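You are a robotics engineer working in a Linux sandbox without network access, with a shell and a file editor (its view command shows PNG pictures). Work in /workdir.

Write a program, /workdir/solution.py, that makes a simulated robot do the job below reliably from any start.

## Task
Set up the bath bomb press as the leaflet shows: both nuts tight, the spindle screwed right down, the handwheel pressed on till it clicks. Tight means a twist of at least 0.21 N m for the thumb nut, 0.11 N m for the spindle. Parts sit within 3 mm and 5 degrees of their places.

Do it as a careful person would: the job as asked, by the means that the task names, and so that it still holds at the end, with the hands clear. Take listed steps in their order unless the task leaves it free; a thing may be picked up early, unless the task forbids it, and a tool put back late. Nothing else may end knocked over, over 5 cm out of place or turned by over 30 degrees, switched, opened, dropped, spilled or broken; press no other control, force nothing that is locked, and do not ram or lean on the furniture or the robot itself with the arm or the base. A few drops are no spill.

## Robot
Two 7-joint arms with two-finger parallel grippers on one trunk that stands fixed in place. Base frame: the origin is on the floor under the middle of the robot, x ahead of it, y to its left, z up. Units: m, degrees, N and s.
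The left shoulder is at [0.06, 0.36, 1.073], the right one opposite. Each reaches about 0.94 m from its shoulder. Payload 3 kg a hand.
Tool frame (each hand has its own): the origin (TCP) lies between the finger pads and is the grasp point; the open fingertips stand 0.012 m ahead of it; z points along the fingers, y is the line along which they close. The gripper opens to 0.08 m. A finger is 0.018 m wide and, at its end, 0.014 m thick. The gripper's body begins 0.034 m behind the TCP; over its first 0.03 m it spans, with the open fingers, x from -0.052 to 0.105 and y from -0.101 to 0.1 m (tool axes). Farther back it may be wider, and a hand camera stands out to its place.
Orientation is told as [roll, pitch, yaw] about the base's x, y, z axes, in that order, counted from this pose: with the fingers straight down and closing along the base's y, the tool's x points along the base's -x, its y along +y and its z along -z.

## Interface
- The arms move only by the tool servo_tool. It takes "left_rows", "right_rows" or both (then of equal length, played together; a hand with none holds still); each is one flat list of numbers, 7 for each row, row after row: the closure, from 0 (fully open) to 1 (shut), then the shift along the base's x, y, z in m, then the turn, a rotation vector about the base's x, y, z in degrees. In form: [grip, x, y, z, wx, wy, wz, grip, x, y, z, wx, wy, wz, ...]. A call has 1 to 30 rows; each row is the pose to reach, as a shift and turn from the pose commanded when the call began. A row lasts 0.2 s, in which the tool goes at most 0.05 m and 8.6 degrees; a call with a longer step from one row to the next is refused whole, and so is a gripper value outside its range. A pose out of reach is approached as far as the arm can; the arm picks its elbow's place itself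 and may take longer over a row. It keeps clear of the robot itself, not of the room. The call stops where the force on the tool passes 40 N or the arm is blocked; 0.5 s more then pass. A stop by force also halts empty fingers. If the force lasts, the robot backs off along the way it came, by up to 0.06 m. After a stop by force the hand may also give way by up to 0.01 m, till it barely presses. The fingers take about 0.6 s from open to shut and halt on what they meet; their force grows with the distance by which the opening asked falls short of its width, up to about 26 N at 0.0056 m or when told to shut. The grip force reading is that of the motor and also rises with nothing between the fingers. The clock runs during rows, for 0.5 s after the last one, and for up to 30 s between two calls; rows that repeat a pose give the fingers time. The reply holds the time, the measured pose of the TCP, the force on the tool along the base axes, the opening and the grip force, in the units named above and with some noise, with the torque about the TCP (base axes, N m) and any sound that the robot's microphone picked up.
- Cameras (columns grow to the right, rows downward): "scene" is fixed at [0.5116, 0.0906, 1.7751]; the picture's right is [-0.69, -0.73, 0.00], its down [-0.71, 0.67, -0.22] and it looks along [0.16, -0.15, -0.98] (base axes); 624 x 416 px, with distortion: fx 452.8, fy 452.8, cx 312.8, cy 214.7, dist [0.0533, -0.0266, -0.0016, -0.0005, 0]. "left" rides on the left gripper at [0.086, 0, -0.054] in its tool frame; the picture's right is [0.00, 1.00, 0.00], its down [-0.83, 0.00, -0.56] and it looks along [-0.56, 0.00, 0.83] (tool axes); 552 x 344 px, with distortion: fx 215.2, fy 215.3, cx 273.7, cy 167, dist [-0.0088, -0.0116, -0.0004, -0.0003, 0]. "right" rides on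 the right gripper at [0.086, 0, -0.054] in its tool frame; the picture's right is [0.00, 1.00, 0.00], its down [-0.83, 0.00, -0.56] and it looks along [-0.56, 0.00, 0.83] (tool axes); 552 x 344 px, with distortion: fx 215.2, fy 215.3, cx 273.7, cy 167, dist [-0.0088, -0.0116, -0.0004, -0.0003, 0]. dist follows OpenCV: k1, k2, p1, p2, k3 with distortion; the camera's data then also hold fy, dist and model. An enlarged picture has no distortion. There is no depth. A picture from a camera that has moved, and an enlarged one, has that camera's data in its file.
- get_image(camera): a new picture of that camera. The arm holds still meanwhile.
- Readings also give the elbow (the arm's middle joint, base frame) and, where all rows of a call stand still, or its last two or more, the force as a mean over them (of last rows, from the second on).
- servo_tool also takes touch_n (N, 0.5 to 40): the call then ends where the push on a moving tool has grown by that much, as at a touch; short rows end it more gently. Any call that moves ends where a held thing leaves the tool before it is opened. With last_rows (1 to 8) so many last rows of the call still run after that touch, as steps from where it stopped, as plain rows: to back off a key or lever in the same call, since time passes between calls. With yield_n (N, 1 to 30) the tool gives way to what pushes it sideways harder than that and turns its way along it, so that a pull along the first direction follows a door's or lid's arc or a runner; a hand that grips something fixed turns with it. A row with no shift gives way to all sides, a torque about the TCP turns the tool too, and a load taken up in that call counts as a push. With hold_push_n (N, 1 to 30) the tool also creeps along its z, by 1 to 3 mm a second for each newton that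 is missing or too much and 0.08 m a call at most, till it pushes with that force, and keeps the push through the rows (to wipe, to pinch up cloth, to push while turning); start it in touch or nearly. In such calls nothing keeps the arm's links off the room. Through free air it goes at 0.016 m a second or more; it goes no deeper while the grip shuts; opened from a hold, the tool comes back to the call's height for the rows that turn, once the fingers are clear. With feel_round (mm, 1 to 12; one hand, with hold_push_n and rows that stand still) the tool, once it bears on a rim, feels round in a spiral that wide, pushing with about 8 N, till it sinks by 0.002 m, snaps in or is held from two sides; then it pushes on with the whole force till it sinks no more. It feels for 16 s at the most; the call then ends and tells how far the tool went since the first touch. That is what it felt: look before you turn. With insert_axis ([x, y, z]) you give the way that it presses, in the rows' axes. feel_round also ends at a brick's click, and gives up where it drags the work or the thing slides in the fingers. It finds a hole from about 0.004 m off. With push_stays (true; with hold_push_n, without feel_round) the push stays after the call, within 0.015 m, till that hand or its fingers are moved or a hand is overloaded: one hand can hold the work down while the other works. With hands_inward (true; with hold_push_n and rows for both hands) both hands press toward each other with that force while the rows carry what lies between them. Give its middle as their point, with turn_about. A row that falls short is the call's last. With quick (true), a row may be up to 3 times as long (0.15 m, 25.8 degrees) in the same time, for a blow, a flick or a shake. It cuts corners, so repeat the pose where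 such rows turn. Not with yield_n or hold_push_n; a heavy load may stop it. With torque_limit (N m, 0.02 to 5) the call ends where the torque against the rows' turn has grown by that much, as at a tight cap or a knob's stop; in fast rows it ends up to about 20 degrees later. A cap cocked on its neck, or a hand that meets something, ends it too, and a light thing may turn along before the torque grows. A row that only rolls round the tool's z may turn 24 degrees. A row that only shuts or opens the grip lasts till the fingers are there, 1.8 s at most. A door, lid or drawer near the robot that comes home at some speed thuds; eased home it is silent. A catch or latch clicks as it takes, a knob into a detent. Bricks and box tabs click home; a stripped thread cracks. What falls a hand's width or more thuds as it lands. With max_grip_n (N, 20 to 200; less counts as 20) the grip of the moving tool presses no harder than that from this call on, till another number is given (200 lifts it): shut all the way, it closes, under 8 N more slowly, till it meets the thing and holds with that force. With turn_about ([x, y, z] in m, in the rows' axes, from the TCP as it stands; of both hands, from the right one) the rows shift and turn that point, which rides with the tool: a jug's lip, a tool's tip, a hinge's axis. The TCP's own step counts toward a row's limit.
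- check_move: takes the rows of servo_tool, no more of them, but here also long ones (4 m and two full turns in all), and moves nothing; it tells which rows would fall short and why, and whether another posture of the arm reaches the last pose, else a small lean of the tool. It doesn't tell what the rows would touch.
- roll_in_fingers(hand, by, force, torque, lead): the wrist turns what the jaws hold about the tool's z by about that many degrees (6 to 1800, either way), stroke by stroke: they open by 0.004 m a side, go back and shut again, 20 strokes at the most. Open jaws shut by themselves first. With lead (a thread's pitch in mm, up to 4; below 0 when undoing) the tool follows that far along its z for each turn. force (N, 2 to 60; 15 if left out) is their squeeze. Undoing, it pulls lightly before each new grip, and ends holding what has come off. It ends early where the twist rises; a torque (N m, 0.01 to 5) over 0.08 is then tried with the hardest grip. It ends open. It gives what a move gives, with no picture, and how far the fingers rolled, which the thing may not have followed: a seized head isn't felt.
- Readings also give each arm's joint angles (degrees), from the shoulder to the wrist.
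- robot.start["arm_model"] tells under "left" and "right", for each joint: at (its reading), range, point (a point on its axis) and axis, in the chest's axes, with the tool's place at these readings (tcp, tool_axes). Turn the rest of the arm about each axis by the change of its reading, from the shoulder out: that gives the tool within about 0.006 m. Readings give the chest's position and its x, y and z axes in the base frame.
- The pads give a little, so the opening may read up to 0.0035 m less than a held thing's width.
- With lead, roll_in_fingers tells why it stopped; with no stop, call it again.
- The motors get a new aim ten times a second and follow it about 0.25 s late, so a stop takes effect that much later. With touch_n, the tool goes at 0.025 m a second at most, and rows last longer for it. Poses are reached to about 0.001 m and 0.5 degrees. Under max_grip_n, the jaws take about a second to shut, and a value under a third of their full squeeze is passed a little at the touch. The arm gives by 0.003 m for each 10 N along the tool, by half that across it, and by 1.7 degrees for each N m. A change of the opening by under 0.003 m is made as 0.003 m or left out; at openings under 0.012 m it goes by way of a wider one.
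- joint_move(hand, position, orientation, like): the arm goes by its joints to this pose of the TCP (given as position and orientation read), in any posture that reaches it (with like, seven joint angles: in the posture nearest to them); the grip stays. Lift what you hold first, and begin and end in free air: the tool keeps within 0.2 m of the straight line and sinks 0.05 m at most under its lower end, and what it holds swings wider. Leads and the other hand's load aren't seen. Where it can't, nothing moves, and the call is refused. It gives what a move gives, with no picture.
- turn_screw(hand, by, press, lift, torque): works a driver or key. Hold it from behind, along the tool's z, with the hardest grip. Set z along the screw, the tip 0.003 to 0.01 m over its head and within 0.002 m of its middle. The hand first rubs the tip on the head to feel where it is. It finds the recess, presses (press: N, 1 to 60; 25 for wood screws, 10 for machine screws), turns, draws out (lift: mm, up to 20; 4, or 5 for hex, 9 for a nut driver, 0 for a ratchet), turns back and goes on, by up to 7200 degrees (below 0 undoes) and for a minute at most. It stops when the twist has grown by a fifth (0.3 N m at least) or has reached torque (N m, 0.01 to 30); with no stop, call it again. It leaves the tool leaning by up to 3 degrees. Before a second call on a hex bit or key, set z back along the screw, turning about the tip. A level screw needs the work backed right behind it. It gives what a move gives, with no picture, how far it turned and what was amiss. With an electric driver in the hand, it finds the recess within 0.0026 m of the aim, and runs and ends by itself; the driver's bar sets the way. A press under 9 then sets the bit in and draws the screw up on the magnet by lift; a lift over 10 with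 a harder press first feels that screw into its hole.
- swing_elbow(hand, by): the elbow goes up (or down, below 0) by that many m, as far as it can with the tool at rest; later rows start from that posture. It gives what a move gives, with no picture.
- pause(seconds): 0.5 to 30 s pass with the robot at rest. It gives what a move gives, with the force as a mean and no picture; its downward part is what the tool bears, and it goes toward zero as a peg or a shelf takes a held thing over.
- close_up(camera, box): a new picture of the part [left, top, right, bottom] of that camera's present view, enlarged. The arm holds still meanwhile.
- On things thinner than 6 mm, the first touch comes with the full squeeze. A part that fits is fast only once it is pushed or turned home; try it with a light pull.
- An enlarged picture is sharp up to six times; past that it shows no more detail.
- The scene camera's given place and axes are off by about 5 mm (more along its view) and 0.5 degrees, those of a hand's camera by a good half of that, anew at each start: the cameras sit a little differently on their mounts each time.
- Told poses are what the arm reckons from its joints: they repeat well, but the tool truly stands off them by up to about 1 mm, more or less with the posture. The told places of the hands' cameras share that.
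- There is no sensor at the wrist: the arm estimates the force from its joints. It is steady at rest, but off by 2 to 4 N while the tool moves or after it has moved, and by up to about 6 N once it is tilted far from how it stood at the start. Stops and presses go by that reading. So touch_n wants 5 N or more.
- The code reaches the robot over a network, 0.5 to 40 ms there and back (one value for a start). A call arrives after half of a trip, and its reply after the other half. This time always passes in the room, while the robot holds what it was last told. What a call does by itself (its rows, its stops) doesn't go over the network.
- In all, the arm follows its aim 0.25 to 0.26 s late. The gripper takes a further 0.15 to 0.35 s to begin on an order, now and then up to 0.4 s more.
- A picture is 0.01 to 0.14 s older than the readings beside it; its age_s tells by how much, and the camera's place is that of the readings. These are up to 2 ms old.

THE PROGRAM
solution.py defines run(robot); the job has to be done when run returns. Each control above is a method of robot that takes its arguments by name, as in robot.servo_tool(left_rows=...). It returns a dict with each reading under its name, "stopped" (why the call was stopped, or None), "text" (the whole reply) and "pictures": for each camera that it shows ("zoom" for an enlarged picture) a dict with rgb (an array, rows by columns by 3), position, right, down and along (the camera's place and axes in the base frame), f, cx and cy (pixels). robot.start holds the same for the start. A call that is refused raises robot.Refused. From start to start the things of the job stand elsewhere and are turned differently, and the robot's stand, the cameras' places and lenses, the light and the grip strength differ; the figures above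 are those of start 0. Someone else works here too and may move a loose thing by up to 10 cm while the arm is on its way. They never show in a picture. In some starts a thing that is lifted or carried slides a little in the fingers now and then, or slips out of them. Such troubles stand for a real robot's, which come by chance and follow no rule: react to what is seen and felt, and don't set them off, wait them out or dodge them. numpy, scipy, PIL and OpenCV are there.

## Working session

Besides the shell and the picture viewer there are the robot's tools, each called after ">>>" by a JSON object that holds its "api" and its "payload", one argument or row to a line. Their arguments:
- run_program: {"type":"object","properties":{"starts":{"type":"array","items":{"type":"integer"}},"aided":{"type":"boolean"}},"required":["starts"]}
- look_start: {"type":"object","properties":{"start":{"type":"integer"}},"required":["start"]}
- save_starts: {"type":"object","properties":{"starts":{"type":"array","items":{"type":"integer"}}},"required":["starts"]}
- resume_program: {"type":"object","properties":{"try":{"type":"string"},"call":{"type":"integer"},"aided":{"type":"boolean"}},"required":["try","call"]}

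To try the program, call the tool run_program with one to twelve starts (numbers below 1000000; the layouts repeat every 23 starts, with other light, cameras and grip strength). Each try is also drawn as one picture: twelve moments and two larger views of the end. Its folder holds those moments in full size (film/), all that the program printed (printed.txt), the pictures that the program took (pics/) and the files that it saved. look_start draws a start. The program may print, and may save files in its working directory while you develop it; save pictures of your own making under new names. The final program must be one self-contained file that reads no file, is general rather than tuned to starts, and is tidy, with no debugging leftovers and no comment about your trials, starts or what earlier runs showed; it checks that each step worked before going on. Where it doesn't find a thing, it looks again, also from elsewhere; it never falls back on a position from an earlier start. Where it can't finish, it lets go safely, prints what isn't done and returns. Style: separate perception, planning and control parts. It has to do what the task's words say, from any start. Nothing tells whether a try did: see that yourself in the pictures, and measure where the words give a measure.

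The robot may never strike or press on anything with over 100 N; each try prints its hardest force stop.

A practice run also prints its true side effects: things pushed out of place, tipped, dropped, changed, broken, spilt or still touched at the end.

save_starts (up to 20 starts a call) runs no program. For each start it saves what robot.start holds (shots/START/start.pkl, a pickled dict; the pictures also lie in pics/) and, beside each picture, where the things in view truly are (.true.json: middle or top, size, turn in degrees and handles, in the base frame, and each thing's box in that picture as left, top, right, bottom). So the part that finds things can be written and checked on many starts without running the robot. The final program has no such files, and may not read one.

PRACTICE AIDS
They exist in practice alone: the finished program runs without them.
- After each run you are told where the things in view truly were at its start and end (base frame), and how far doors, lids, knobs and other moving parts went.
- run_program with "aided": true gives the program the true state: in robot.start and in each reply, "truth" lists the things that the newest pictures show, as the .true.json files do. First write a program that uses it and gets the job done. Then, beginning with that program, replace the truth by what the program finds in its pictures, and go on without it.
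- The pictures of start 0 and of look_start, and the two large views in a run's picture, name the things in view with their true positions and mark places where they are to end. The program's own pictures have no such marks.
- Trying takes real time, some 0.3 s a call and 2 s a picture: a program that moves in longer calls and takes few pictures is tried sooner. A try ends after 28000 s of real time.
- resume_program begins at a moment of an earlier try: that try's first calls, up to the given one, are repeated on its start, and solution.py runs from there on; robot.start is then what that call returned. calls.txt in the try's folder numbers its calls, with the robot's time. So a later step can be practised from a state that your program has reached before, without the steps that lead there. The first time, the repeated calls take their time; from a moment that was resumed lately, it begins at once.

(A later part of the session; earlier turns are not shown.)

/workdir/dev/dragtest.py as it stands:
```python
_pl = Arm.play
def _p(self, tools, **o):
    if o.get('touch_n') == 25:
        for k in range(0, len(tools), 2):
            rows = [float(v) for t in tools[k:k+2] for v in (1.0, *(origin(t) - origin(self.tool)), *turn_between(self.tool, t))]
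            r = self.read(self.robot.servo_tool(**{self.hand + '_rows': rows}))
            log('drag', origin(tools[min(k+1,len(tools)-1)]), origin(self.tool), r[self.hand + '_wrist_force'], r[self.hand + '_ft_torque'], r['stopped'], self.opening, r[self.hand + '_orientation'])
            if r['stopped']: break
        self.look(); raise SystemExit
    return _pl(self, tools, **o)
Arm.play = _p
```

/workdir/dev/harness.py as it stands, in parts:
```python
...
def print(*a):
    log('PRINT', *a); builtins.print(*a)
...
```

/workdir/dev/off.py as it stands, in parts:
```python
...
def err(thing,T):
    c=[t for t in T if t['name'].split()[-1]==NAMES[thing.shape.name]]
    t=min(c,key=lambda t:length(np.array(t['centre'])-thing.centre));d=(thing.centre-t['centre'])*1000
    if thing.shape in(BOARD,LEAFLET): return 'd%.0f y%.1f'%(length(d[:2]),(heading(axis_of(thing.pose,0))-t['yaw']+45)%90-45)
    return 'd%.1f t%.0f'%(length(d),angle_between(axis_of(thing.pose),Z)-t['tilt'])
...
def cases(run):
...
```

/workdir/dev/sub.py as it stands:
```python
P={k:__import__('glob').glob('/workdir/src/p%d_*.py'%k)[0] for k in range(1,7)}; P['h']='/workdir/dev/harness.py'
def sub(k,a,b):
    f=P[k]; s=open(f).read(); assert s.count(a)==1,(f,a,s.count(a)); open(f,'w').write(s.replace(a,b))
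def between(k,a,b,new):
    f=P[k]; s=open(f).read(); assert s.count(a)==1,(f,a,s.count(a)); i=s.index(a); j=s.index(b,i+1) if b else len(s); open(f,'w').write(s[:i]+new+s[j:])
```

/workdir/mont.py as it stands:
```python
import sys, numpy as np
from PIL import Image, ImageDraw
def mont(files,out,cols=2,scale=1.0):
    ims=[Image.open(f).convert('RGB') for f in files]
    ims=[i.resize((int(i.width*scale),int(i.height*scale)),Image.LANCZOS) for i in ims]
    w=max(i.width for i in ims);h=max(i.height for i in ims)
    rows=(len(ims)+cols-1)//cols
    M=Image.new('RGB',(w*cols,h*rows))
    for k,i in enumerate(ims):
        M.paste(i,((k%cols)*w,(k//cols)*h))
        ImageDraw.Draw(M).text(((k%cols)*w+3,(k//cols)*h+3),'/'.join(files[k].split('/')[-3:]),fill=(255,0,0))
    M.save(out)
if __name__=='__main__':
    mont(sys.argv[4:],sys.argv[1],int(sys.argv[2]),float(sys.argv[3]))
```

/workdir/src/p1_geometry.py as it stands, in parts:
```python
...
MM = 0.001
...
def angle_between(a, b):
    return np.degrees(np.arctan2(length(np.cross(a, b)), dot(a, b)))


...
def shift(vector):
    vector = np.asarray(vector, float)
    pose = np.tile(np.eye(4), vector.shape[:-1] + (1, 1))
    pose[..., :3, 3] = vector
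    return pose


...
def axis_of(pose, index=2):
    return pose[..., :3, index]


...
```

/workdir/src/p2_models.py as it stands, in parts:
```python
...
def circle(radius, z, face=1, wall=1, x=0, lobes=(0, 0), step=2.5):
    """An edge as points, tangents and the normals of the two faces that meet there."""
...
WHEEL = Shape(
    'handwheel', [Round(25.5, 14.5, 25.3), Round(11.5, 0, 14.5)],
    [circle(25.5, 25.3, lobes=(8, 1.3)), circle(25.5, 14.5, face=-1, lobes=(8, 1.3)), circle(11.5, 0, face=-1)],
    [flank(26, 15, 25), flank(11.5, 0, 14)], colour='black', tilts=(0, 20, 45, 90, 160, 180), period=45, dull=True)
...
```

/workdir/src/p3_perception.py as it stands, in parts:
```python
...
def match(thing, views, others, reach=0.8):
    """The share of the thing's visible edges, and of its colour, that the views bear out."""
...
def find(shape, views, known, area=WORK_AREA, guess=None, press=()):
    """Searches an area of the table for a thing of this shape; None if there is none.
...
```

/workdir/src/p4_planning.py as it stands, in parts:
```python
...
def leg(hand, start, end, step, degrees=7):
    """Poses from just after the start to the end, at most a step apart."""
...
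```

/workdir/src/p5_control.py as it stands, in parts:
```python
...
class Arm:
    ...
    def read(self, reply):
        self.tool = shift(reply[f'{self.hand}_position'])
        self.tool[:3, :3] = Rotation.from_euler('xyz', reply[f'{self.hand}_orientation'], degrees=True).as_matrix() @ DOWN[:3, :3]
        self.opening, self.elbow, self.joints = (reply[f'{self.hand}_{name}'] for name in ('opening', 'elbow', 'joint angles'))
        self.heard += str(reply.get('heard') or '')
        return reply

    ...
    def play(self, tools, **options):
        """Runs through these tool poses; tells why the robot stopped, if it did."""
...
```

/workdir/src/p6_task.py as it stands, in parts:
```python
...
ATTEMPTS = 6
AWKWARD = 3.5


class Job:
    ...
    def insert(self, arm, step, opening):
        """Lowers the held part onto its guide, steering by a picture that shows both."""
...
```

>>> {"api": "resume_program", "payload": {
  "try": "031_start1",
  "call": 65,
  "aided": true
}}

```text
start 1: the program ran to its end; ended at 125 s after 28 calls; force stops 0; side effects: press base is still touched; picture: runs/034_start1/film.png
truly, at the start (base frame, m): press stand middle [0.74, 0.152, 0.822], turned -2.0 degrees; pink mold cup middle [0.596, 0.292, 0.756], turned 67.0 degrees; mold sleeve middle [0.699, 0.504, 0.776], turned 82.0 degrees; purple plunger middle [0.854, 0.264, 0.787], turned -35.0 degrees; crossbar middle [0.758, -0.175, 0.768], turned -90.0 degrees; thumb nut middle [0.606, -0.154, 0.747], turned 4.0 degrees; thumb nut middle [0.611, -0.201, 0.747], turned 168.0 degrees; spindle middle [0.87, -0.092, 0.764], turned 14.0 degrees; black handwheel middle [0.838, -0.23, 0.763], turned -90.0 degrees; parts board middle [0.758, 0.375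, 0.745], turned -90.0 degrees; parts board middle [0.758, -0.175, 0.765], turned -90.0 degrees
truly, at the end (base frame, m): press stand middle [0.661, 0.007, 0.823], turned -5.0 degrees; pink mold cup middle [0.596, 0.292, 0.756], turned 67.0 degrees; mold sleeve middle [0.699, 0.504, 0.776], turned 82.0 degrees; purple plunger middle [0.854, 0.264, 0.787], turned -35.0 degrees; crossbar middle [0.758, -0.175, 0.768], turned -90.0 degrees; thumb nut middle [0.606, -0.154, 0.747], turned 4.0 degrees; thumb nut middle [0.611, -0.201, 0.747], turned 168.0 degrees; spindle middle [0.87, -0.092, 0.764], turned 14.0 degrees; black handwheel middle [0.838, -0.23, 0.763], turned -90.0 degrees; parts board middle [0.758, -0.175, 0.765], turned -90.0 degrees; bath bomb press leaflet middle [1.019, 0.003, 0.873], turned -91.0 degrees; parts board middle [0.758, 0.375, 0.745], turned -90.0 degrees; door middle [0.05, -0.572, 0.999], turned to 0.0 degrees (shut 0.0, open 100.0)
truly, parts that move: door turns from 0 (shut) to 100 (open) degrees: 0 at the start, 0 to 0 on the way, 0 at the end
```

```bash
cd /workdir && grep -v "in grown" runs/034_start1/log.txt | cut -c1-220
```

```text
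   90/  55 #65   ELBOW [-0.0569, -0.403, 1.375] [0.4198, -0.36, 1.1291] [13.0, -36.7, -10.9, 144.0, -6.7, 72.3, 6.0]
   90/  55 #65   stand_slide [-0.08  -0.145  0.   ]
  102/  63 #70    refit True stand [0.7411 0.1526 0.8225] t0 ERR [1.1 0.6 0.5] t0 e0.79 c0.92 n211 o6
  110/  70 #75 drag [0.7443 0.1711 0.7671] [0.7469 0.178  0.7661] [7.7, 13.1, 1.1] [0.0, 0.05, -0.03] None 0.0064 [0.2, -0.3, -16.5]
  111/  71 #76 drag [0.7396 0.1625 0.7671] [0.7396 0.1644 0.7662] [9.6, 14.6, -3.1] [0.25, 0.09, 0.43] None 0.0067 [0.1, -0.2, -16.0]
  112/  72 #77 drag [0.7349 0.154  0.7672] [0.734  0.1523 0.7661] [1.9, 13.2, 3.8] [0.33, 0.1, 0.3] None 0.0067 [0.0, 0.0, -17.2]
  112/  73 #78 drag [0.7302 0.1455 0.7672] [0.73   0.1442 0.7663] [3.3, 10.7, -3.8] [0.14, 0.2, 0.13] None 0.0064 [0.0, -0.1, -17.2]
  114/  74 #79 drag [0.7255 0.137  0.7673] [0.7249 0.1368 0.7663] [6.0, 9.7, -5.1] [0.04, 0.3, 0.14] None 0.0064 [0.0, -0.2, -16.9]
  114/  75 #80 drag [0.7208 0.1284 0.7674] [0.7203 0.1278 0.7661] [2.5, 12.0, -3.5] [0.04, 0.23, -0.05] None 0.0064 [0.0, -0.1, -17.1]
  115/  76 #81 drag [0.7161 0.1199 0.7674] [0.7157 0.1201 0.7661] [3.9, 6.2, -7.3] [0.16, 0.29, 0.02] None 0.0064 [-0.1, 0.0, -16.6]
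  116/  78 #82 drag [0.7114 0.1114 0.7675] [0.7098 0.1101 0.7662] [3.6, 5.1, -10.8] [0.07, 0.02, 0.21] None 0.0064 [0.1, -0.1, -17.1]
  117/  79 #83 drag [0.7066 0.1028 0.7675] [0.7062 0.1029 0.7662] [3.6, 4.7, -11.3] [0.15, 0.26, 0.14] None 0.0064 [-0.3, -0.1, -16.9]
  118/  80 #84 drag [0.7019 0.0943 0.7676] [0.7015 0.0935 0.7668] [2.5, 3.5, -11.1] [0.24, 0.13, 0.02] None 0.0064 [-0.1, -0.1, -17.1]
  119/  81 #85 drag [0.6972 0.0858 0.7676] [0.6978 0.086  0.7683] [2.3, 4.7, -12.6] [-0.03, 0.2, 0.06] None 0.0064 [0.2, -0.1, -16.9]
  120/  82 #86 drag [0.6925 0.0772 0.7677] [0.6929 0.0772 0.7678] [3.2, 3.6, -12.9] [0.15, 0.42, 0.14] None 0.0064 [0.0, -0.5, -17.0]
  121/  83 #87 drag [0.6878 0.0687 0.7678] [0.6875 0.0681 0.7673] [3.0, 4.1, -12.4] [0.2, 0.27, 0.12] None 0.0064 [-0.1, -0.2, -16.8]
  122/  84 #88 drag [0.6831 0.0602 0.7678] [0.6832 0.0612 0.7682] [2.5, 4.5, -12.4] [-0.03, 0.31, 0.1] None 0.0064 [0.1, -0.2, -16.9]
  123/  86 #89 drag [0.6784 0.0517 0.7679] [0.6781 0.051  0.7679] [2.3, 4.5, -12.7] [-0.27, 0.05, -0.11] None 0.0064 [0.0, -0.3, -17.0]
  124/  87 #90 drag [0.6737 0.0431 0.7679] [0.6741 0.0441 0.7678] [4.4, 4.5, -12.8] [0.03, 0.11, -0.03] None 0.0064 [0.1, -0.3, -16.9]
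  125/  88 #91 drag [0.669  0.0346 0.768 ] [0.6689 0.0338 0.7682] [3.5, 4.6, -12.0] [-0.02, 0.24, 0.23] None 0.0064 [0.0, 0.0, -17.1]
  125/  89 #92 Traceback (most recent call last):
  File "solution.py", line 2144, in run
    j.run()
    ~~~~~^^
  File "solution.py", line 2014, in run
    if self.attempt(self.survey) and self.attempt(self.bring_stand_near):
                                     ~~~~~~~~~~~~^^^^^^^^^^^^^^^^^^^^^^^
  File "solution.py", line 1999, in attempt
    action(*arguments)
    ~~~~~~^^^^^^^^^^^^
  File "solution.py", line 2068, in g
    r = f(*a, **k); after(r, *a, **k); return r
  File "solution.py", line 1726, in bring_stand_near
    if length(slide) < tolerance or not self.drag(scene.stand, slide, [scene.stand]):
                                        ~~~~~~~~~^^^^^^^^^^^^^^^^^^^^^^^^^^^^^^^^^^^
  File "solution.py", line 1714, in drag
    arm.play(shift(MM * Z) @ leg(hand, start, shift(slide + MM * Z) @ start, 5 * MM), touch_n=25)
    ~~~~~~~~^^^^^^^^^^^^^^^^^^^^^^^^^^^^^^^^^^^^^^^^^^^^^^^^^^^^^^^^^^^^^^^^^^^^^^^^^^^^^^^^^^^^^
  File "<string>", line 9, in _p
SystemExit
```

```bash
cd /workdir && cat > /tmp/e2.py <<'E'
import sys; sys.path.insert(0,'dev')
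from sub import *
sub(6,"arm.play(shift(MM * Z) @ leg(hand, start, shift(slide + MM * Z) @ start, 5 * MM), touch_n=25)","arm.play(shift(DRAG_LIFT * Z) @ leg(hand, start, shift(slide) @ start, 5 * MM), touch_n=32)")
sub(6,"AWKWARD = 3.5\n","AWKWARD = 3.5\nDRAG_LIFT = 0.003\n")
E
python /tmp/e2.py; grep -v "in grown" runs/031_start8/log.txt | awk '/DONE 7/{f=1} f' | cut -c1-220
```

```text
  693/ 680 #413 DONE 7
  706/ 690 #422    find  handwheel [ 0.8553 -0.251   0.7621] t2 ERR [ 0.3 -1.  -0.9] t0 e0.78 c0.92 n134 o345
  706/ 691 #422   plan handwheel right cost 0.3 lean 9 w54/64 final True
  714/ 696 #428    refine in pick handwheel [ 0.8551 -0.2511  0.7622] t2 ERR [ 0.1 -1.1 -0.8] t0 by [-0.2 -0.1  0.1] e0.83 c1.00 n64 o346 
  718/ 700 #430     take p [ 0.8546 -0.2511  0.771 ] lean 9.2 open 0.0536 bottom 9.5
  720/ 702 #431 STAGED DROP handwheel [ 0.8249 -0.2032  0.8116]
  724/ 705 #433 PRINT Trouble: the handwheel slipped out of the fingers.
  740/ 717 #443    refit True stand [0.6854 0.0233 0.8221] t0 ERR [0.4 0.3 0.1] t0 e0.74 c0.84 n472 o362
  740/ 717 #443   find_stand fitted 7
  751/ 728 #451    find  handwheel [ 0.8407 -0.2322  0.765 ] t48 ERR [ 1.7 -1.2 -3. ] t41 e0.66 c0.96 n231 o369
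  762/ 737 #457    find  handwheel [ 0.8396 -0.231   0.7672] t39 ERR [ 0.6  0.  -0.8] t41 e0.78 c0.99 n127 o377
  762/ 737 #457   plan handwheel right cost 1.3 lean 20 w54/64 final True
  776/ 747 #464    refine in pick handwheel [ 0.8395 -0.2308  0.7671] t39 ERR [ 0.5  0.2 -0.9] t41 by [-0.1  0.1 -0.1] e0.78 c0.99 n77 o378 
  781/ 750 #466     take p [ 0.8385 -0.2384  0.7793] lean 20.1 open 0.0524 bottom 17.2
  786/ 757 #468 STAGED DROP handwheel [ 0.749  -0.0848  0.8907]
  787/ 759 #469      . servo_tool {} heard: thud
  789/ 761 #470 PRINT Trouble: the handwheel slipped out of the fingers.
  805/ 773 #481    refit True stand [0.6854 0.0232 0.822 ] t0 ERR [0.4 0.2 0. ] t0 e0.72 c0.80 n470 o394
  805/ 773 #481   find_stand fitted 7
  818/ 784 #490    find  handwheel [ 0.712  -0.0515  0.762 ] t160 ERR [ 0.  -0.5 -0. ] t160 e0.66 c1.00 n245 o401
  825/ 791 #495    find  handwheel [ 0.7127 -0.0472  0.7505] t21 ERR [  0.7   3.8 -11.5] t160 e0.74 c1.00 n126 o409
  825/ 794 #495   plan handwheel right cost 1.2 lean 21 w54/64 final True
  836/ 800 #500    refine in pick handwheel [ 0.7125 -0.0469  0.75  ] t22 ERR [  0.5   4.1 -12. ] t160 by [-0.2  0.3 -0.5] e0.69 c1.00 n65 o410 
  840/ 804 #502     take p [ 0.7124 -0.0523  0.7622] lean 22.5 open 0.0530 bottom -1.7
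  848/ 812 #507    refine in measure_grip spindle [0.6851 0.0227 0.9017] t1 ERR [ 0.1 -0.3 -0.3] t0 by [0.1 0.3 0. ] e0.68 c1.00 n84 o411 
  855/ 820 #512    refine in steadied stand [0.6855 0.0235 0.822 ] t0 ERR [0.5 0.5 0. ] t0 by [0. 0. 0.] e0.37 c1.00 n103 o412 [array([ 0.95,  0.14, -0.69,  0.2 , -0.15, -0.02])]
  855/ 821 #512    gauge handwheel [0.686  0.0237 0.9592] t2 ERR [  2.    0.7 -14.8] t177 e0.53 c1.00 n136 slid [-2.   0.3  2.6] [ 0.1 -1.4  0. ] o417
  860/ 825 #516     creep touched False p [0.6833 0.0203 0.949 ] lean 1.2 open 0.0530 bottom 180.3 short [0.5 0.5 0.7]
  861/ 827 #517      . servo_tool {} heard: thud
  869/ 835 #523    refit False handwheel [0.6845 0.0218 0.933 ] t0 ERR [-104.5  336.8  166. ] t90 e0.25 c0.03 n139 o423
  869/ 835 #523   sits False [ 1.6291 -2.654   0.095 ]
  869/ 835 #523 PRINT Trouble: the handwheel is not on its guide.
  882/ 844 #533    refit True stand [0.6859 0.0235 0.822 ] t0 ERR [0.9 0.5 0. ] t0 e0.70 c0.84 n375 o439
  882/ 844 #533   find_stand fitted 7
  890/ 850 #538    refit False handwheel [0.6845 0.0218 0.933 ] t0 ERR [-104.5  336.8  166. ] t90 e0.22 c0.07 n127 o445
  890/ 850 #538   sits False [ 2.1975 -2.654   0.095 ]
  896/ 855 #543    find handwheel None e0.19 c0.06 n126 o448
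  908/ 867 #552    find handwheel None e0.31 c0.39 n229 o455
  924/ 879 #561    find handwheel None e0.33 c0.60 n192 o462
  936/ 891 #570    find handwheel None e0.28 c0.55 n244 o469
  950/ 903 #579    find handwheel None e0.36 c0.23 n274 o476
  972/ 922 #591    find handwheel None e0.28 c0.55 n264 o483
 1000/ 944 #605    find  handwheel [ 0.7888 -0.3153  0.7647] t89 ERR [-0.2 -0.3 -2.3] t90 e0.71 c1.00 n234 o490
 1012/ 953 #612    find  handwheel [ 0.7893 -0.3149  0.7664] t88 ERR [ 0.3  0.1 -0.6] t90 e0.72 c0.98 n169 o498
 1012/ 955 #612   plan handwheel right cost 6.0 lean 35 w54/64 final True
 1012/ 955 #612 PRINT Trouble: there is no clear path for the right arm.
 1030/ 966 #622    refit True stand [0.6856 0.0233 0.8219] t0 ERR [ 0.6  0.3 -0.1] t0 e0.69 c0.90 n444 o514
 1030/ 966 #622   find_stand fitted 7
 1037/ 971 #627    refit False handwheel [0.6856 0.0233 0.9366] t0 ERR [-103.4  338.3  169.6] t90 e0.28 c0.01 n126 o520
 1037/ 971 #627   sits False [0. 1. 0.]
 1047/ 979 #634    find  handwheel [ 0.789  -0.3154  0.7667] t89 ERR [ 0.  -0.4 -0.3] t90 e0.72 c0.96 n157 o528
 1047/ 981 #634   plan handwheel right cost 0.2 lean 1 w54/64 final False
 1059/ 989 #640    refine in pick handwheel [ 0.7888 -0.3153  0.7667] t89 ERR [-0.2 -0.3 -0.3] t90 by [-0.2  0.1 -0. ] e0.60 c0.98 n80 o529 
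 1064/ 993 #642     take p [ 0.795  -0.3197  0.7655] lean 1.0 open 0.0532 bottom 26.5
 1072/1001 #646      . servo_tool {'touch_n': 7} stopped in row 10 (right hand): force changed by as much as was asked; cp now lies on the row's line, as far along as the tool got
 1072/1001 #646     creep touched True p [ 0.7217 -0.2842  0.7765] lean 7.6 open 0.0532 bottom 40.3 short [-0.6  0.2 -5.9]
 1082/1008 #653    find  handwheel [ 0.7319 -0.227   0.7666] t40 ERR [-0.1 -2.  -1.4] t41 e0.75 c0.96 n129 o537
 1082/1009 #653   plan handwheel right cost 0.8 lean 19 w54/64 final True
 1086/1012 #656    refine in pick handwheel [ 0.7316 -0.2265  0.7671] t38 ERR [-0.4 -1.5 -0.9] t41 by [-0.3  0.5  0.5] e0.75 c0.98 n81 o538 
 1091/1016 #658     take p [ 0.7347 -0.2199  0.7793] lean 17.4 open 0.0528 bottom 17.1
 1100/1025 #664    refine in measure_grip spindle [0.6853 0.0227 0.9016] t1 ERR [ 0.3 -0.3 -0.4] t0 by [0.1 0.3 0. ] e0.84 c1.00 n94 o539 
 1108/1032 #669    refine in steadied stand [0.6857 0.0235 0.8219] t0 ERR [ 0.7  0.5 -0.1] t0 by [0. 0. 0.] e0.38 c1.00 n104 o540 [array([ 1.17, -0.21, -0.56,  0.23, -0.17, -0.05])]
 1108/1033 #669    gauge handwheel [0.6852 0.022  0.9611] t1 ERR [ 0.2  0.  -0.9] t2 e0.76 c0.97 n163 slid [0.1 0.1 0.3] [ 0.2 -0.1 -0.1] o545
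 1112/1038 #673     creep touched False p [0.684  0.0213 0.9506] lean 22.8 open 0.0528 bottom 183.6 short [-0.1 -0.2 -2.5]
 1123/1046 #680    refit True handwheel [0.685  0.0221 0.9354] t3 ERR [ 0.  -0.9 -1.6] t0 e0.81 c0.86 n126 o551
 1123/1046 #680   sits True [ 0.753  -0.1933  3.4298]
 1133/1054 #684      . servo_tool {'touch_n': 9} stopped in row 11 (right hand): force changed by as much as was asked; cp now lies on the row's line, as far along as the tool got
 1133/1054 #684     creep touched True p [0.6857 0.0229 0.9628] lean 0.2 open 0.0000 short [-0.7 -0.1 -8.2]
 1136/1062 #685      . servo_tool {'hold_push_n': 18, 'insert_axis': [0, 0, -1]} heard: snap
 1136/1062 #685     push p [0.6855 0.0234 0.9612] lean 0.1 open 0.0000
 1147/1071 #693    refit True handwheel [0.6853 0.0223 0.9349] t3 ERR [ 0.3 -0.7 -1.1] t0 e0.81 c0.94 n123 o557
 1147/1071 #693   sits True [ 0.4101 -0.7415  2.9073]
 1147/1071 #693 DONE 8
 1158/1079 #701    refit True stand [0.6859 0.0235 0.8219] t0 ERR [ 0.9 -0.5 -0.1] t0 e0.69 c0.86 n378 o573
 1158/1079 #701   find_stand fitted 8
 1169/1086 #706 PRINT The press is set up.
```

```bash
cd /workdir && python mont.py /tmp/m.png 1 1.2 runs/031_start8/o401* runs/031_start8/o409* runs/031_start8/o417*; grep "in grown" runs/031_start8/log.txt | grep "#495" | cut -c1-170; cat dev/off.py
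```

```text
  825/ 791 #495    refine in grown handwheel [ 0.7115 -0.0525  0.7645] t159 ERR [-0.5 -1.5  2.5] t160 by [-0.5 -1.   2.6] e0.51 c1.00 n90 o402 
  825/ 791 #495    refine in grown handwheel [ 0.7115 -0.0525  0.7645] t159 ERR [-0.5 -1.5  2.5] t160 by [ 0.1 -0.3  1.1] e0.51 c1.00 n90 o403 
  825/ 791 #495    refine in grown handwheel [ 0.7127 -0.0472  0.7505] t21 ERR [  0.7   3.8 -11.5] t160 by [-0.2  0.8 -1.1] e0.67 c1.00 n63 o404 
  825/ 791 #495    refine in grown handwheel [ 0.7166 -0.0453  0.7501] t41 ERR [  4.6   5.7 -11.9] t160 by [-0.1  0.3 -1.6] e0.39 c0.97 n73 o405 
  825/ 791 #495    refine in grown handwheel [ 0.7158 -0.0504  0.7449] t16 ERR [  3.8   0.6 -17.1] t160 by [ 1.   1.1 -0.9] e0.42 c1.00 n65 o406 
  825/ 791 #495    refine in grown handwheel [ 0.7132 -0.0495  0.7615] t168 ERR [ 1.2  1.5 -0.5] t160 by [ 0.4 -1.4  4.2] e0.38 c1.00 n91 o407 
  825/ 791 #495    refine in grown handwheel [ 0.7116 -0.0525  0.7645] t159 ERR [-0.4 -1.5  2.5] t160 by [-0.8 -0.1  0.4] e0.52 c1.00 n91 o408 
import sys,pickle,time,os
os.environ['OMP_NUM_THREADS']='1';os.environ['OPENBLAS_NUM_THREADS']='1'
import glob
for f in sorted(glob.glob('/workdir/src/p[1-4]_*.py')): exec(compile(open(f).read(),f,'exec'))
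cv2.setNumThreads(1)
from PIL import Image
np.set_printoptions(precision=4,suppress=True,linewidth=200)
def load(path):
    D=pickle.load(open(path,'rb'));T=None
    if isinstance(D,tuple): D,T=D
    cams={'left':Camera(),'right':Camera()};V=[]
    for d in D:
        tool=shift(d['p']);tool[:3,:3]=d['R'];v=View(d['pic'],cams[d['hand']],tool,d.get('open',0.08));v.tag=d['tag'];v.hand=d['hand'];V.append(v)
    return V,cams,T
def draw(view,things,scale=1):
    im=cv2.resize(view.rgb,None,fx=scale,fy=scale,interpolation=cv2.INTER_CUBIC)
    for t in things:
        s=view.sight(t,[o for o in things if o is not t],0.8*MM)
        if s is None: continue
        for u,w in zip((view.project(s.points)[0]+.5)*scale-.5,s.strengths): cv2.circle(im,tuple((u*16).round().astype(int)),12,(0,255,0) if w>.5 else (255,0,0),-1,cv2.LINE_AA,4)
    return im
def sheet(ims,cols,out='/tmp/m.png'):
    ims=list(ims)
    while len(ims)%cols: ims.append(ims[0]*0)
    Image.fromarray(np.vstack([np.hstack(ims[k:k+cols]) for k in range(0,len(ims),cols)])).save(out)
NAMES={'stand':'stand','cup':'cup','sleeve':'sleeve','plunger':'plunger','crossbar':'crossbar','thumb nut':'nut','spindle':'spindle','handwheel':'handwheel','board':'board','leaflet':'leaflet'}
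def err(thing,T):
    c=[t for t in T if t['name'].split()[-1]==NAMES[thing.shape.name]]
    t=min(c,key=lambda t:length(np.array(t['centre'])-thing.centre));d=(thing.centre-t['centre'])*1000
    if thing.shape in(BOARD,LEAFLET): return 'd%.0f y%.1f'%(length(d[:2]),(heading(axis_of(thing.pose,0))-t['yaw']+45)%90-45)
    return 'd%.1f t%.0f'%(length(d),angle_between(axis_of(thing.pose),Z)-t['tilt'])
SHAPES={s.name:s for s in list(globals().values()) if isinstance(s,Shape)}
def restore(k):
    V,cams,T=load('/workdir/runs/010_start%d/data.pkl'%k);K,C=pickle.load(open('/tmp/k%d.pkl'%k,'rb'))
    for h in C: cams[h].mount,cams[h].grey=C[h]
    return V,cams,T,[Thing(SHAPES[n],p) for n,p in K]
def state(path):
    st=pickle.load(open(path,'rb')); sc=Scene()
    for n,p,f in st['things']:
        t=sc.add(Thing(SHAPES[n],p))
        if f: sc.fitted.append(t)
    sc.stand=sc.loose(STAND)[0]; sc.edge=Thing(TABLE_EDGE,st['edge']); return sc
def goal(sc,along,h):
    p=to_world(sc.stand.pose,along*MM*X); return shift([p[0],p[1],TABLE+h*MM])@about(Z,heading(axis_of(sc.stand.pose,0)))
import json
def cases(run):
    d='/workdir/runs/'+run; C=pickle.load(open(d+'/cases.pkl','rb'))
    J=[(f,json.load(open(f))) for f in sorted(glob.glob(d+'/pics/*zoom.json'))]
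    pos=np.array([j['position'] for f,j in J]); foc=np.array([j['f'] for f,j in J]); cx=np.array([[j['cx'],j['cy']] for f,j in J])
    def view(m):
        k=(length(pos-origin(m['told']))*1e4+abs(foc-m['focal'])+length(cx-m['middle'])).argmin(); f,j=J[k]
        cam=Camera(); cam.mount,cam.grey=m['mount'],m['grey']
        v=View(dict(j,rgb=np.array(Image.open(f[:-4]+'png').convert('RGB'))),cam,m['tool'],m['opening']); v.told=m['told']; return v
    for c in C: c['V']=lambda c=c:[view(m) for m in c['views']]; c['K']=[Thing(SHAPES[n],p) for n,p in c['known']]; c['S']=SHAPES[c['shape']]
    return C
```

View /tmp/m.png

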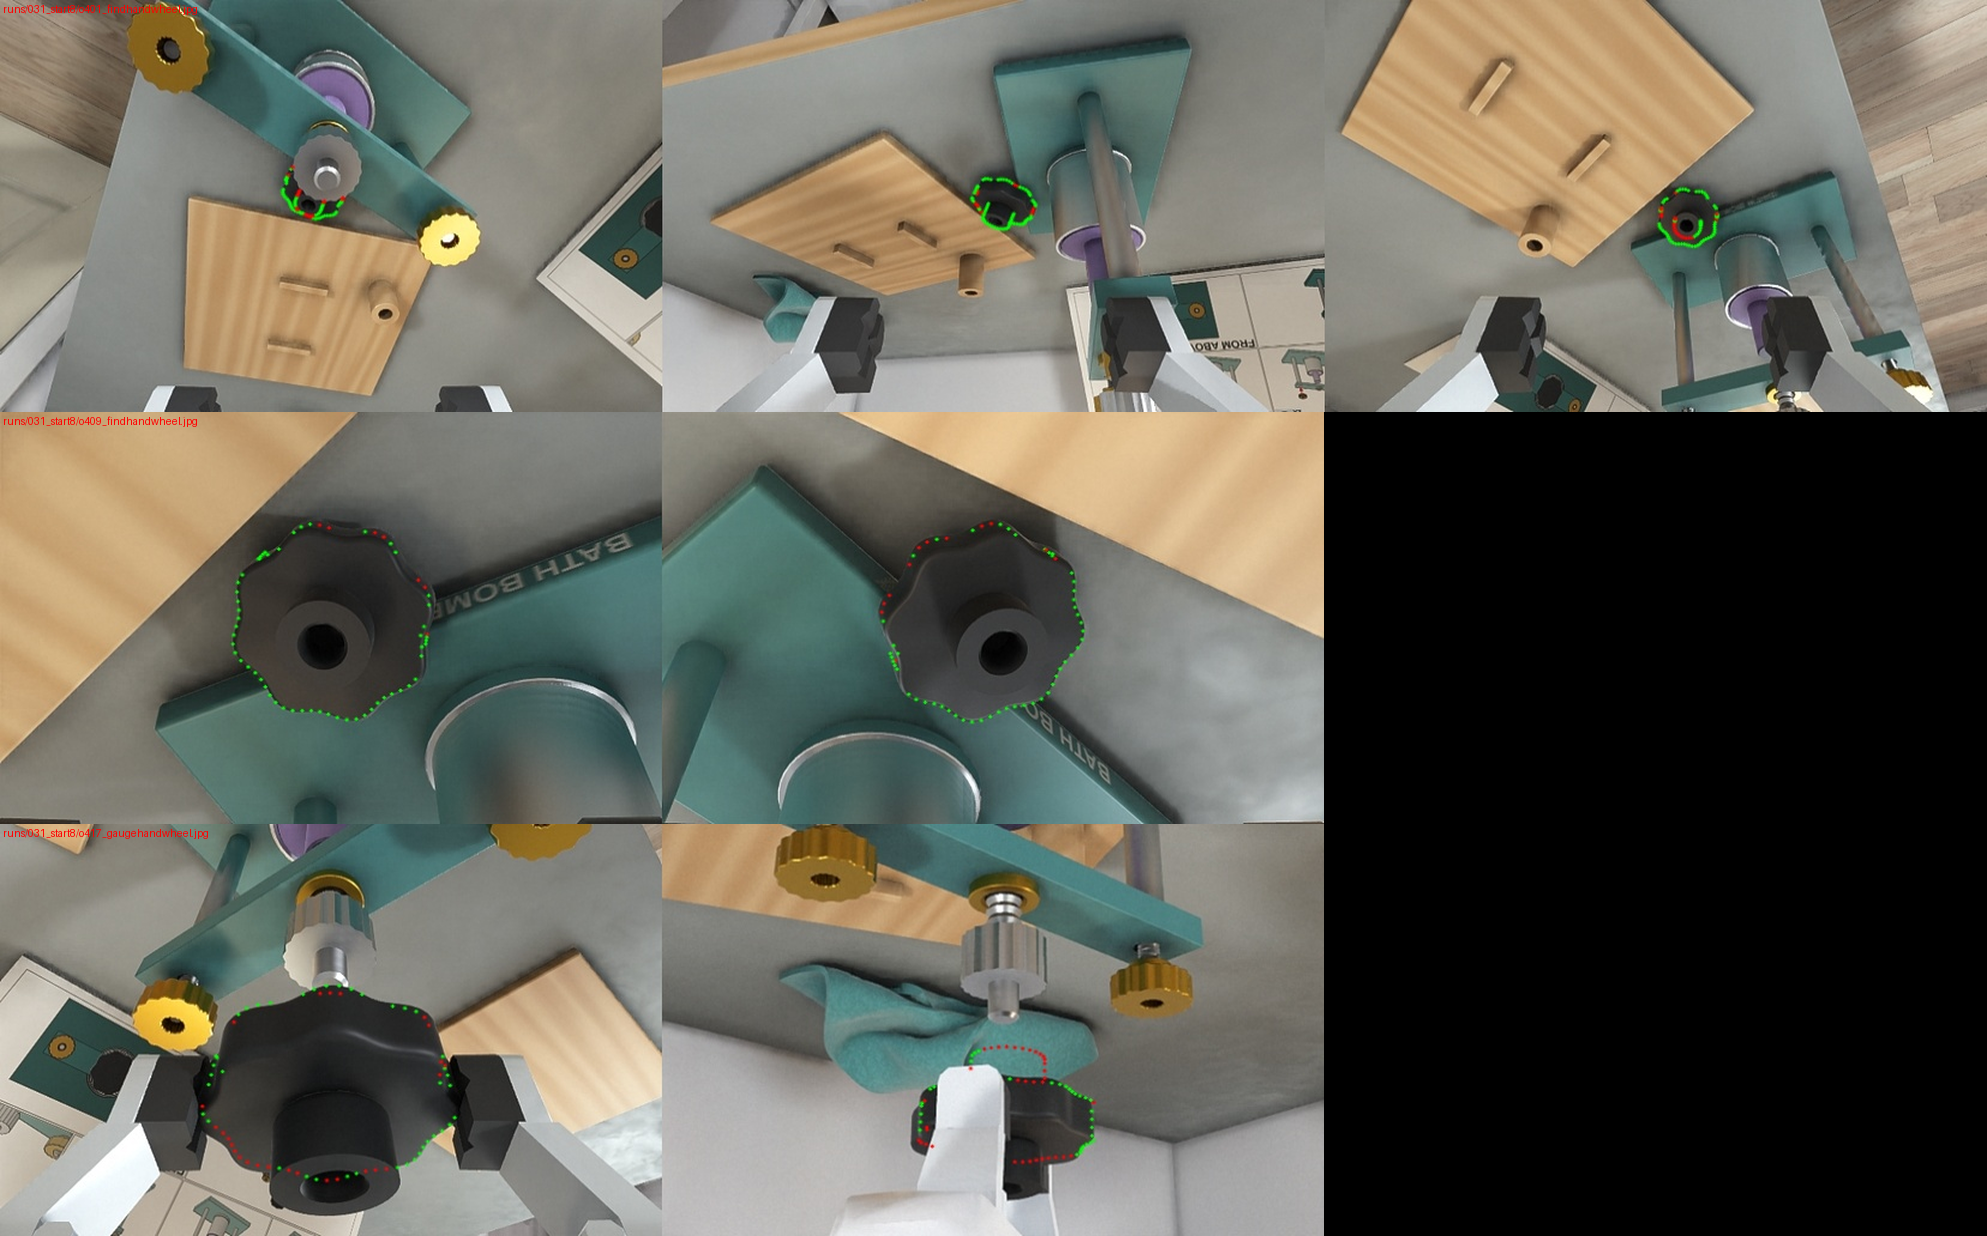

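```bash
cd /workdir && cat > /tmp/e3.py <<'E'
import sys; sys.path.insert(0,'dev')
from sub import *
sub(2,"""circle(25.5, 14.5, face=-1, lobes=(8, 1.3)), circle(11.5, 0, face=-1)],""","""circle(25.5, 14.5, face=-1, lobes=(8, 1.3)), circle(11.5, 0, face=-1),
     circle(5.6, 0, face=-1, wall=0, step=1.2)],""")
E
python /tmp/e3.py; cat > /tmp/t.py <<'E'
exec(open('/workdir/dev/off.py').read())
for run in sys.argv[1:]:
    for c in cases(run):
        if c['kind']=='find' and c['S'] is WHEEL and len(c['views'])==2:
            a=c['args']; r=find(WHEEL,c['V'](),c['K'],*a)
            print(run,c['o'],r and (err(r,c['truth']),round(angle_between(axis_of(r.pose),Z)),match(r,c['V'](),c['K'])),flush=True)
E
(python /tmp/t.py 031_start8 031_start3 031_start11 & python /tmp/t.py 030_start0 030_start5 030_start6 030_start7 029_start9; wait) 2>&1 | cut -c1-200
```

```text
031_start8 345 ('d1.4 t2', 2, Match(edges=np.float64(0.7759471310170768), colour=np.float64(0.9224321430978867), count=134))
030_start5 83 ('d0.6 t2', 2, Match(edges=np.float64(0.7888332431746767), colour=np.float64(0.9962373030456629), count=127))
031_start8 377 ('d1.3 t-2', 39, Match(edges=np.float64(0.7542100836381981), colour=np.float64(0.9772727272727273), count=125))
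030_start6 70 ('d0.7 t2', 2, Match(edges=np.float64(0.7708464977293725), colour=np.float64(1.0), count=129))
031_start8 409 ('d2.4 t-1', 159, Match(edges=np.float64(0.6271268156776969), colour=np.float64(1.0), count=242))
031_start8 448 None
030_start6 78 ('d2.1 t-1', 89, Match(edges=np.float64(0.7247080483413182), colour=np.float64(0.9923342008416246), count=200))
031_start8 498 ('d0.6 t-2', 88, Match(edges=np.float64(0.7265325829130096), colour=np.float64(0.9775280898876404), count=200))
030_start6 80 ('d1.9 t-0', 90, Match(edges=np.float64(0.6466319846247527), colour=np.float64(1.0), count=210))
031_start8 528 ('d0.5 t-1', 89, Match(edges=np.float64(0.7160512791754804), colour=np.float64(0.972972972972973), count=187))
031_start8 537 ('d2.4 t-1', 40, Match(edges=np.float64(0.7312276838135441), colour=np.float64(0.9700175146261851), count=129))
030_start6 82 ('d1.8 t-1', 89, Match(edges=np.float64(0.6531732651437371), colour=np.float64(1.0), count=209))
031_start3 383 ('d0.2 t2', 2, Match(edges=np.float64(0.750976354215155), colour=np.float64(0.9940624923207039), count=128))
030_start7 85 ('d2.3 t2', 2, Match(edges=np.float64(0.8146446237699981), colour=np.float64(0.9981132170488668), count=129))
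031_start11 361 ('d0.3 t3', 3, Match(edges=np.float64(0.8059871283923089), colour=np.float64(0.9916258253157139), count=126))
030_start7 89 ('d1.9 t-2', 158, Match(edges=np.float64(0.6531330998553464), colour=np.float64(0.9909251516773587), count=240))
029_start9 70 ('d1.2 t2', 2, Match(edges=np.float64(0.7811975715863653), colour=np.float64(0.9830439993076854), count=127))
029_start9 73 None
029_start9 75 ('d0.4 t2', 2, Match(edges=np.float64(0.7685516271006254), colour=np.float64(0.9938305675983429), count=125))
```

```bash
cd /workdir && sed -i "s/touch_n') == 25/touch_n') == 32/" dev/dragtest.py && ./build
```

```text
(no output)
```

>>> {"api": "run_program", "payload": {
  "starts": [1,6,9,4],
  "aided": true
}}

```text
start 1: the program ran to its end; ended at 1320 s after 606 calls; force stops 0; side effects: panel door leaf is still touched; picture: runs/035_start1/film.png
truly, at the start (base frame, m): press stand middle [0.74, 0.152, 0.822], turned -2.0 degrees; pink mold cup middle [0.596, 0.292, 0.756], turned 67.0 degrees; mold sleeve middle [0.699, 0.504, 0.776], turned 82.0 degrees; purple plunger middle [0.854, 0.264, 0.787], turned -35.0 degrees; crossbar middle [0.758, -0.175, 0.768], turned -90.0 degrees; thumb nut middle [0.606, -0.154, 0.747], turned 4.0 degrees; thumb nut middle [0.611, -0.201, 0.747], turned 168.0 degrees; spindle middle [0.87, -0.092, 0.764], turned 14.0 degrees; black handwheel middle [0.838, -0.23, 0.763], turned -90.0 degrees; parts board middle [0.758, 0.375, 0.745], turned -90.0 degrees; parts board middle [0.758, -0.175, 0.765], turned -90.0 degrees
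truly, at the end (base frame, m): press stand middle [0.659, 0.006, 0.822], turned -6.0 degrees; pink mold cup middle [0.659, 0.006, 0.77], turned 54.0 degrees; mold sleeve middle [0.66, 0.006, 0.789], turned -48.0 degrees; purple plunger middle [0.66, 0.006, 0.823], turned -68.0 degrees; crossbar middle [0.658, 0.006, 0.883], turned 174.0 degrees; thumb nut middle [0.588, 0.014, 0.894], turned 99.0 degrees; thumb nut middle [0.731, -0.001, 0.894], turned -155.0 degrees; spindle middle [0.799, -0.078, 0.76], turned 82.0 degrees; black handwheel middle [0.756, -0.23, 0.763], turned -91.0 degrees; door middle [0.05, -0.572, 0.999], turned to -0.0 degrees (shut 0.0, open 100.0); parts board middle [0.677, -0.173, 0.765], turned -91.0 degrees
truly, parts that move: door turns from 0 (shut) to 100 (open) degrees: 0 at the start, 0 to 0 on the way, -0 at the end
Trouble: the spindle is nowhere to be seen.
Trouble: the right arm stopped: stopped in row 9 (right hand): the arm was blocked (forearm on something outside); the commanded pose is now the measured one.
Trouble: the right arm stopped: stopped in row 2 (right hand): the arm was blocked (forearm on something outside); the commanded pose is now the measured one.
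Trouble: the right arm stopped: stopped in row 2 (right hand): the arm was blocked; the commanded pose is now the measured one.
Trouble: the right arm stopped: stopped in row 2 (right hand): the arm was blocked (forearm on something outside); the commanded pose is now the measured one.
Trouble: the right arm stopped: stopped in row 2 (right hand): the arm was blocked (forearm on something outside); the commanded pose is now the measured one.
Trouble: the right arm stopped: stopped in row 3 (right hand): the arm was blocked (forearm on something outside); the commanded pose is now the measured one.
Trouble: the right arm stopped: stopped in row 2 (right hand): the arm was blocked (forearm on something outside); the commanded pose is now the measured one.
Trouble: the right arm stopped: stopped in row 2 (right hand): the arm was blocked (forearm on something outside); the commanded pose is now the measured one.
Trouble: the right arm stopped: stopped in row 2 (right hand): the arm was blocked (forearm on something outside); the commanded pose is now the measured one.
Trouble: the right arm stopped: stopped in row 2 (right hand): the arm was blocked (forearm on something outside); the commanded pose is now the measured one.
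Trouble: the right arm stopped: stopped in row 2 (right hand): the arm was blocked (forearm on something outside); the commanded pose is now the measured one.
Not done: spindle screwed down, handwheel pressed on.

start 6: the program ran to its end; ended at 1361 s after 511 calls; force stops 0; side effects: none; picture: runs/035_start6/film.png
truly, at the start (base frame, m): press stand middle [0.755, -0.008, 0.822], turned -116.0 degrees; pink mold cup middle [0.619, 0.223, 0.761], turned 17.0 degrees; mold sleeve middle [0.725, 0.377, 0.779], turned -120.0 degrees; purple plunger middle [0.815, 0.174, 0.787], turned -139.0 degrees; crossbar middle [0.758, -0.283, 0.768], turned -95.0 degrees; thumb nut middle [0.669, -0.218, 0.757], turned 71.0 degrees; thumb nut middle [0.695, -0.303, 0.757], turned 72.0 degrees; spindle middle [0.852, -0.275, 0.764], turned -23.0 degrees; black handwheel middle [0.851, -0.4, 0.763], turned 108.0 degrees; parts board middle [0.762, 0.284, 0.745], turned -88.0 degrees; parts board middle [0.758, -0.283, 0.765], turned -95.0 degrees
truly, at the end (base frame, m): press stand middle [0.689, -0.027, 0.822], turned -114.0 degrees; pink mold cup middle [0.689, -0.028, 0.77], turned 37.0 degrees; mold sleeve middle [0.689, -0.027, 0.789], turned 178.0 degrees; purple plunger middle [0.689, -0.027, 0.823], turned 167.0 degrees; crossbar middle [0.689, -0.027, 0.883], turned -114.0 degrees; thumb nut middle [0.719, 0.038, 0.894], turned 10.0 degrees; thumb nut middle [0.659, -0.093, 0.894], turned 87.0 degrees; spindle middle [0.689, -0.027, 0.892], turned -156.0 degrees; black handwheel middle [0.689, -0.027, 0.926], turned 152.0 degrees
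Trouble: the cup slipped out of the fingers.
Trouble: the sleeve slipped out of the fingers.
The press is set up.

start 9: the program ran to its end; ended at 1298 s after 472 calls; force stops 0; side effects: none; picture: runs/035_start9/film.png
truly, at the start (base frame, m): press stand middle [0.719, -0.001, 0.822], turned -64.0 degrees; pink mold cup middle [0.643, 0.24, 0.766], turned 81.0 degrees; mold sleeve middle [0.688, 0.426, 0.769], turned -8.0 degrees; purple plunger middle [0.872, 0.156, 0.782], turned -22.0 degrees; crossbar middle [0.76, -0.279, 0.768], turned -94.0 degrees; thumb nut middle [0.71, -0.189, 0.757], turned 46.0 degrees; thumb nut middle [0.704, -0.268, 0.757], turned -84.0 degrees; spindle middle [0.812, -0.228, 0.764], turned -117.0 degrees; black handwheel middle [0.837, -0.339, 0.763], turned -94.0 degrees; parts board middle [0.755, 0.276, 0.745], turned -87.0 degrees; parts board middle [0.76, -0.279, 0.765], turned -94.0 degrees
truly, at the end (base frame, m): press stand middle [0.719, -0.001, 0.822], turned -64.0 degrees; pink mold cup middle [0.719, -0.001, 0.77], turned 86.0 degrees; mold sleeve middle [0.72, -0.001, 0.789], turned -19.0 degrees; purple plunger middle [0.72, -0.001, 0.823], turned 58.0 degrees; crossbar middle [0.719, 0.0, 0.883], turned -64.0 degrees; thumb nut middle [0.687, 0.064, 0.894], turned 81.0 degrees; thumb nut middle [0.751, -0.065, 0.894], turned -79.0 degrees; spindle middle [0.719, 0.0, 0.892], turned 59.0 degrees; black handwheel middle [0.719, 0.0, 0.926], turned -63.0 degrees
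The press is set up.

start 4: the program ran to its end; ended at 1537 s after 598 calls; force stops 0; side effects: none; picture: runs/035_start4/film.png
truly, at the start (base frame, m): press stand middle [0.784, -0.021, 0.822], turned 60.0 degrees; pink mold cup middle [0.645, 0.326, 0.766], turned 113.0 degrees; mold sleeve middle [0.753, 0.375, 0.779], turned -126.0 degrees; purple plunger middle [0.823, 0.179, 0.787], turned -38.0 degrees; crossbar middle [0.758, -0.275, 0.768], turned -90.0 degrees; thumb nut middle [0.631, -0.222, 0.753], turned -34.0 degrees; thumb nut middle [0.602, -0.296, 0.747], turned -167.0 degrees; spindle middle [0.866, -0.207, 0.764], turned -128.0 degrees; black handwheel middle [0.838, -0.33, 0.763], turned -90.0 degrees; parts board middle [0.758, -0.275, 0.765], turned -90.0 degrees; parts board middle [0.755, 0.269, 0.745], turned -93.0 degrees
truly, at the end (base frame, m): press stand middle [0.687, -0.035, 0.822], turned 57.0 degrees; pink mold cup middle [0.688, -0.035, 0.77], turned 56.0 degrees; mold sleeve middle [0.688, -0.036, 0.789], turned 168.0 degrees; purple plunger middle [0.688, -0.036, 0.823], turned -100.0 degrees; crossbar middle [0.687, -0.034, 0.883], turned -123.0 degrees; thumb nut middle [0.727, 0.025, 0.894], turned 106.0 degrees; thumb nut middle [0.648, -0.095, 0.894], turned -169.0 degrees; spindle middle [0.687, -0.034, 0.892], turned -92.0 degrees; black handwheel middle [0.687, -0.034, 0.926], turned -56.0 degrees
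Trouble: the sleeve slipped out of the fingers.
Trouble: the thumb nut slipped out of the fingers.
Trouble: the handwheel slipped out of the fingers.
The press is set up.
```

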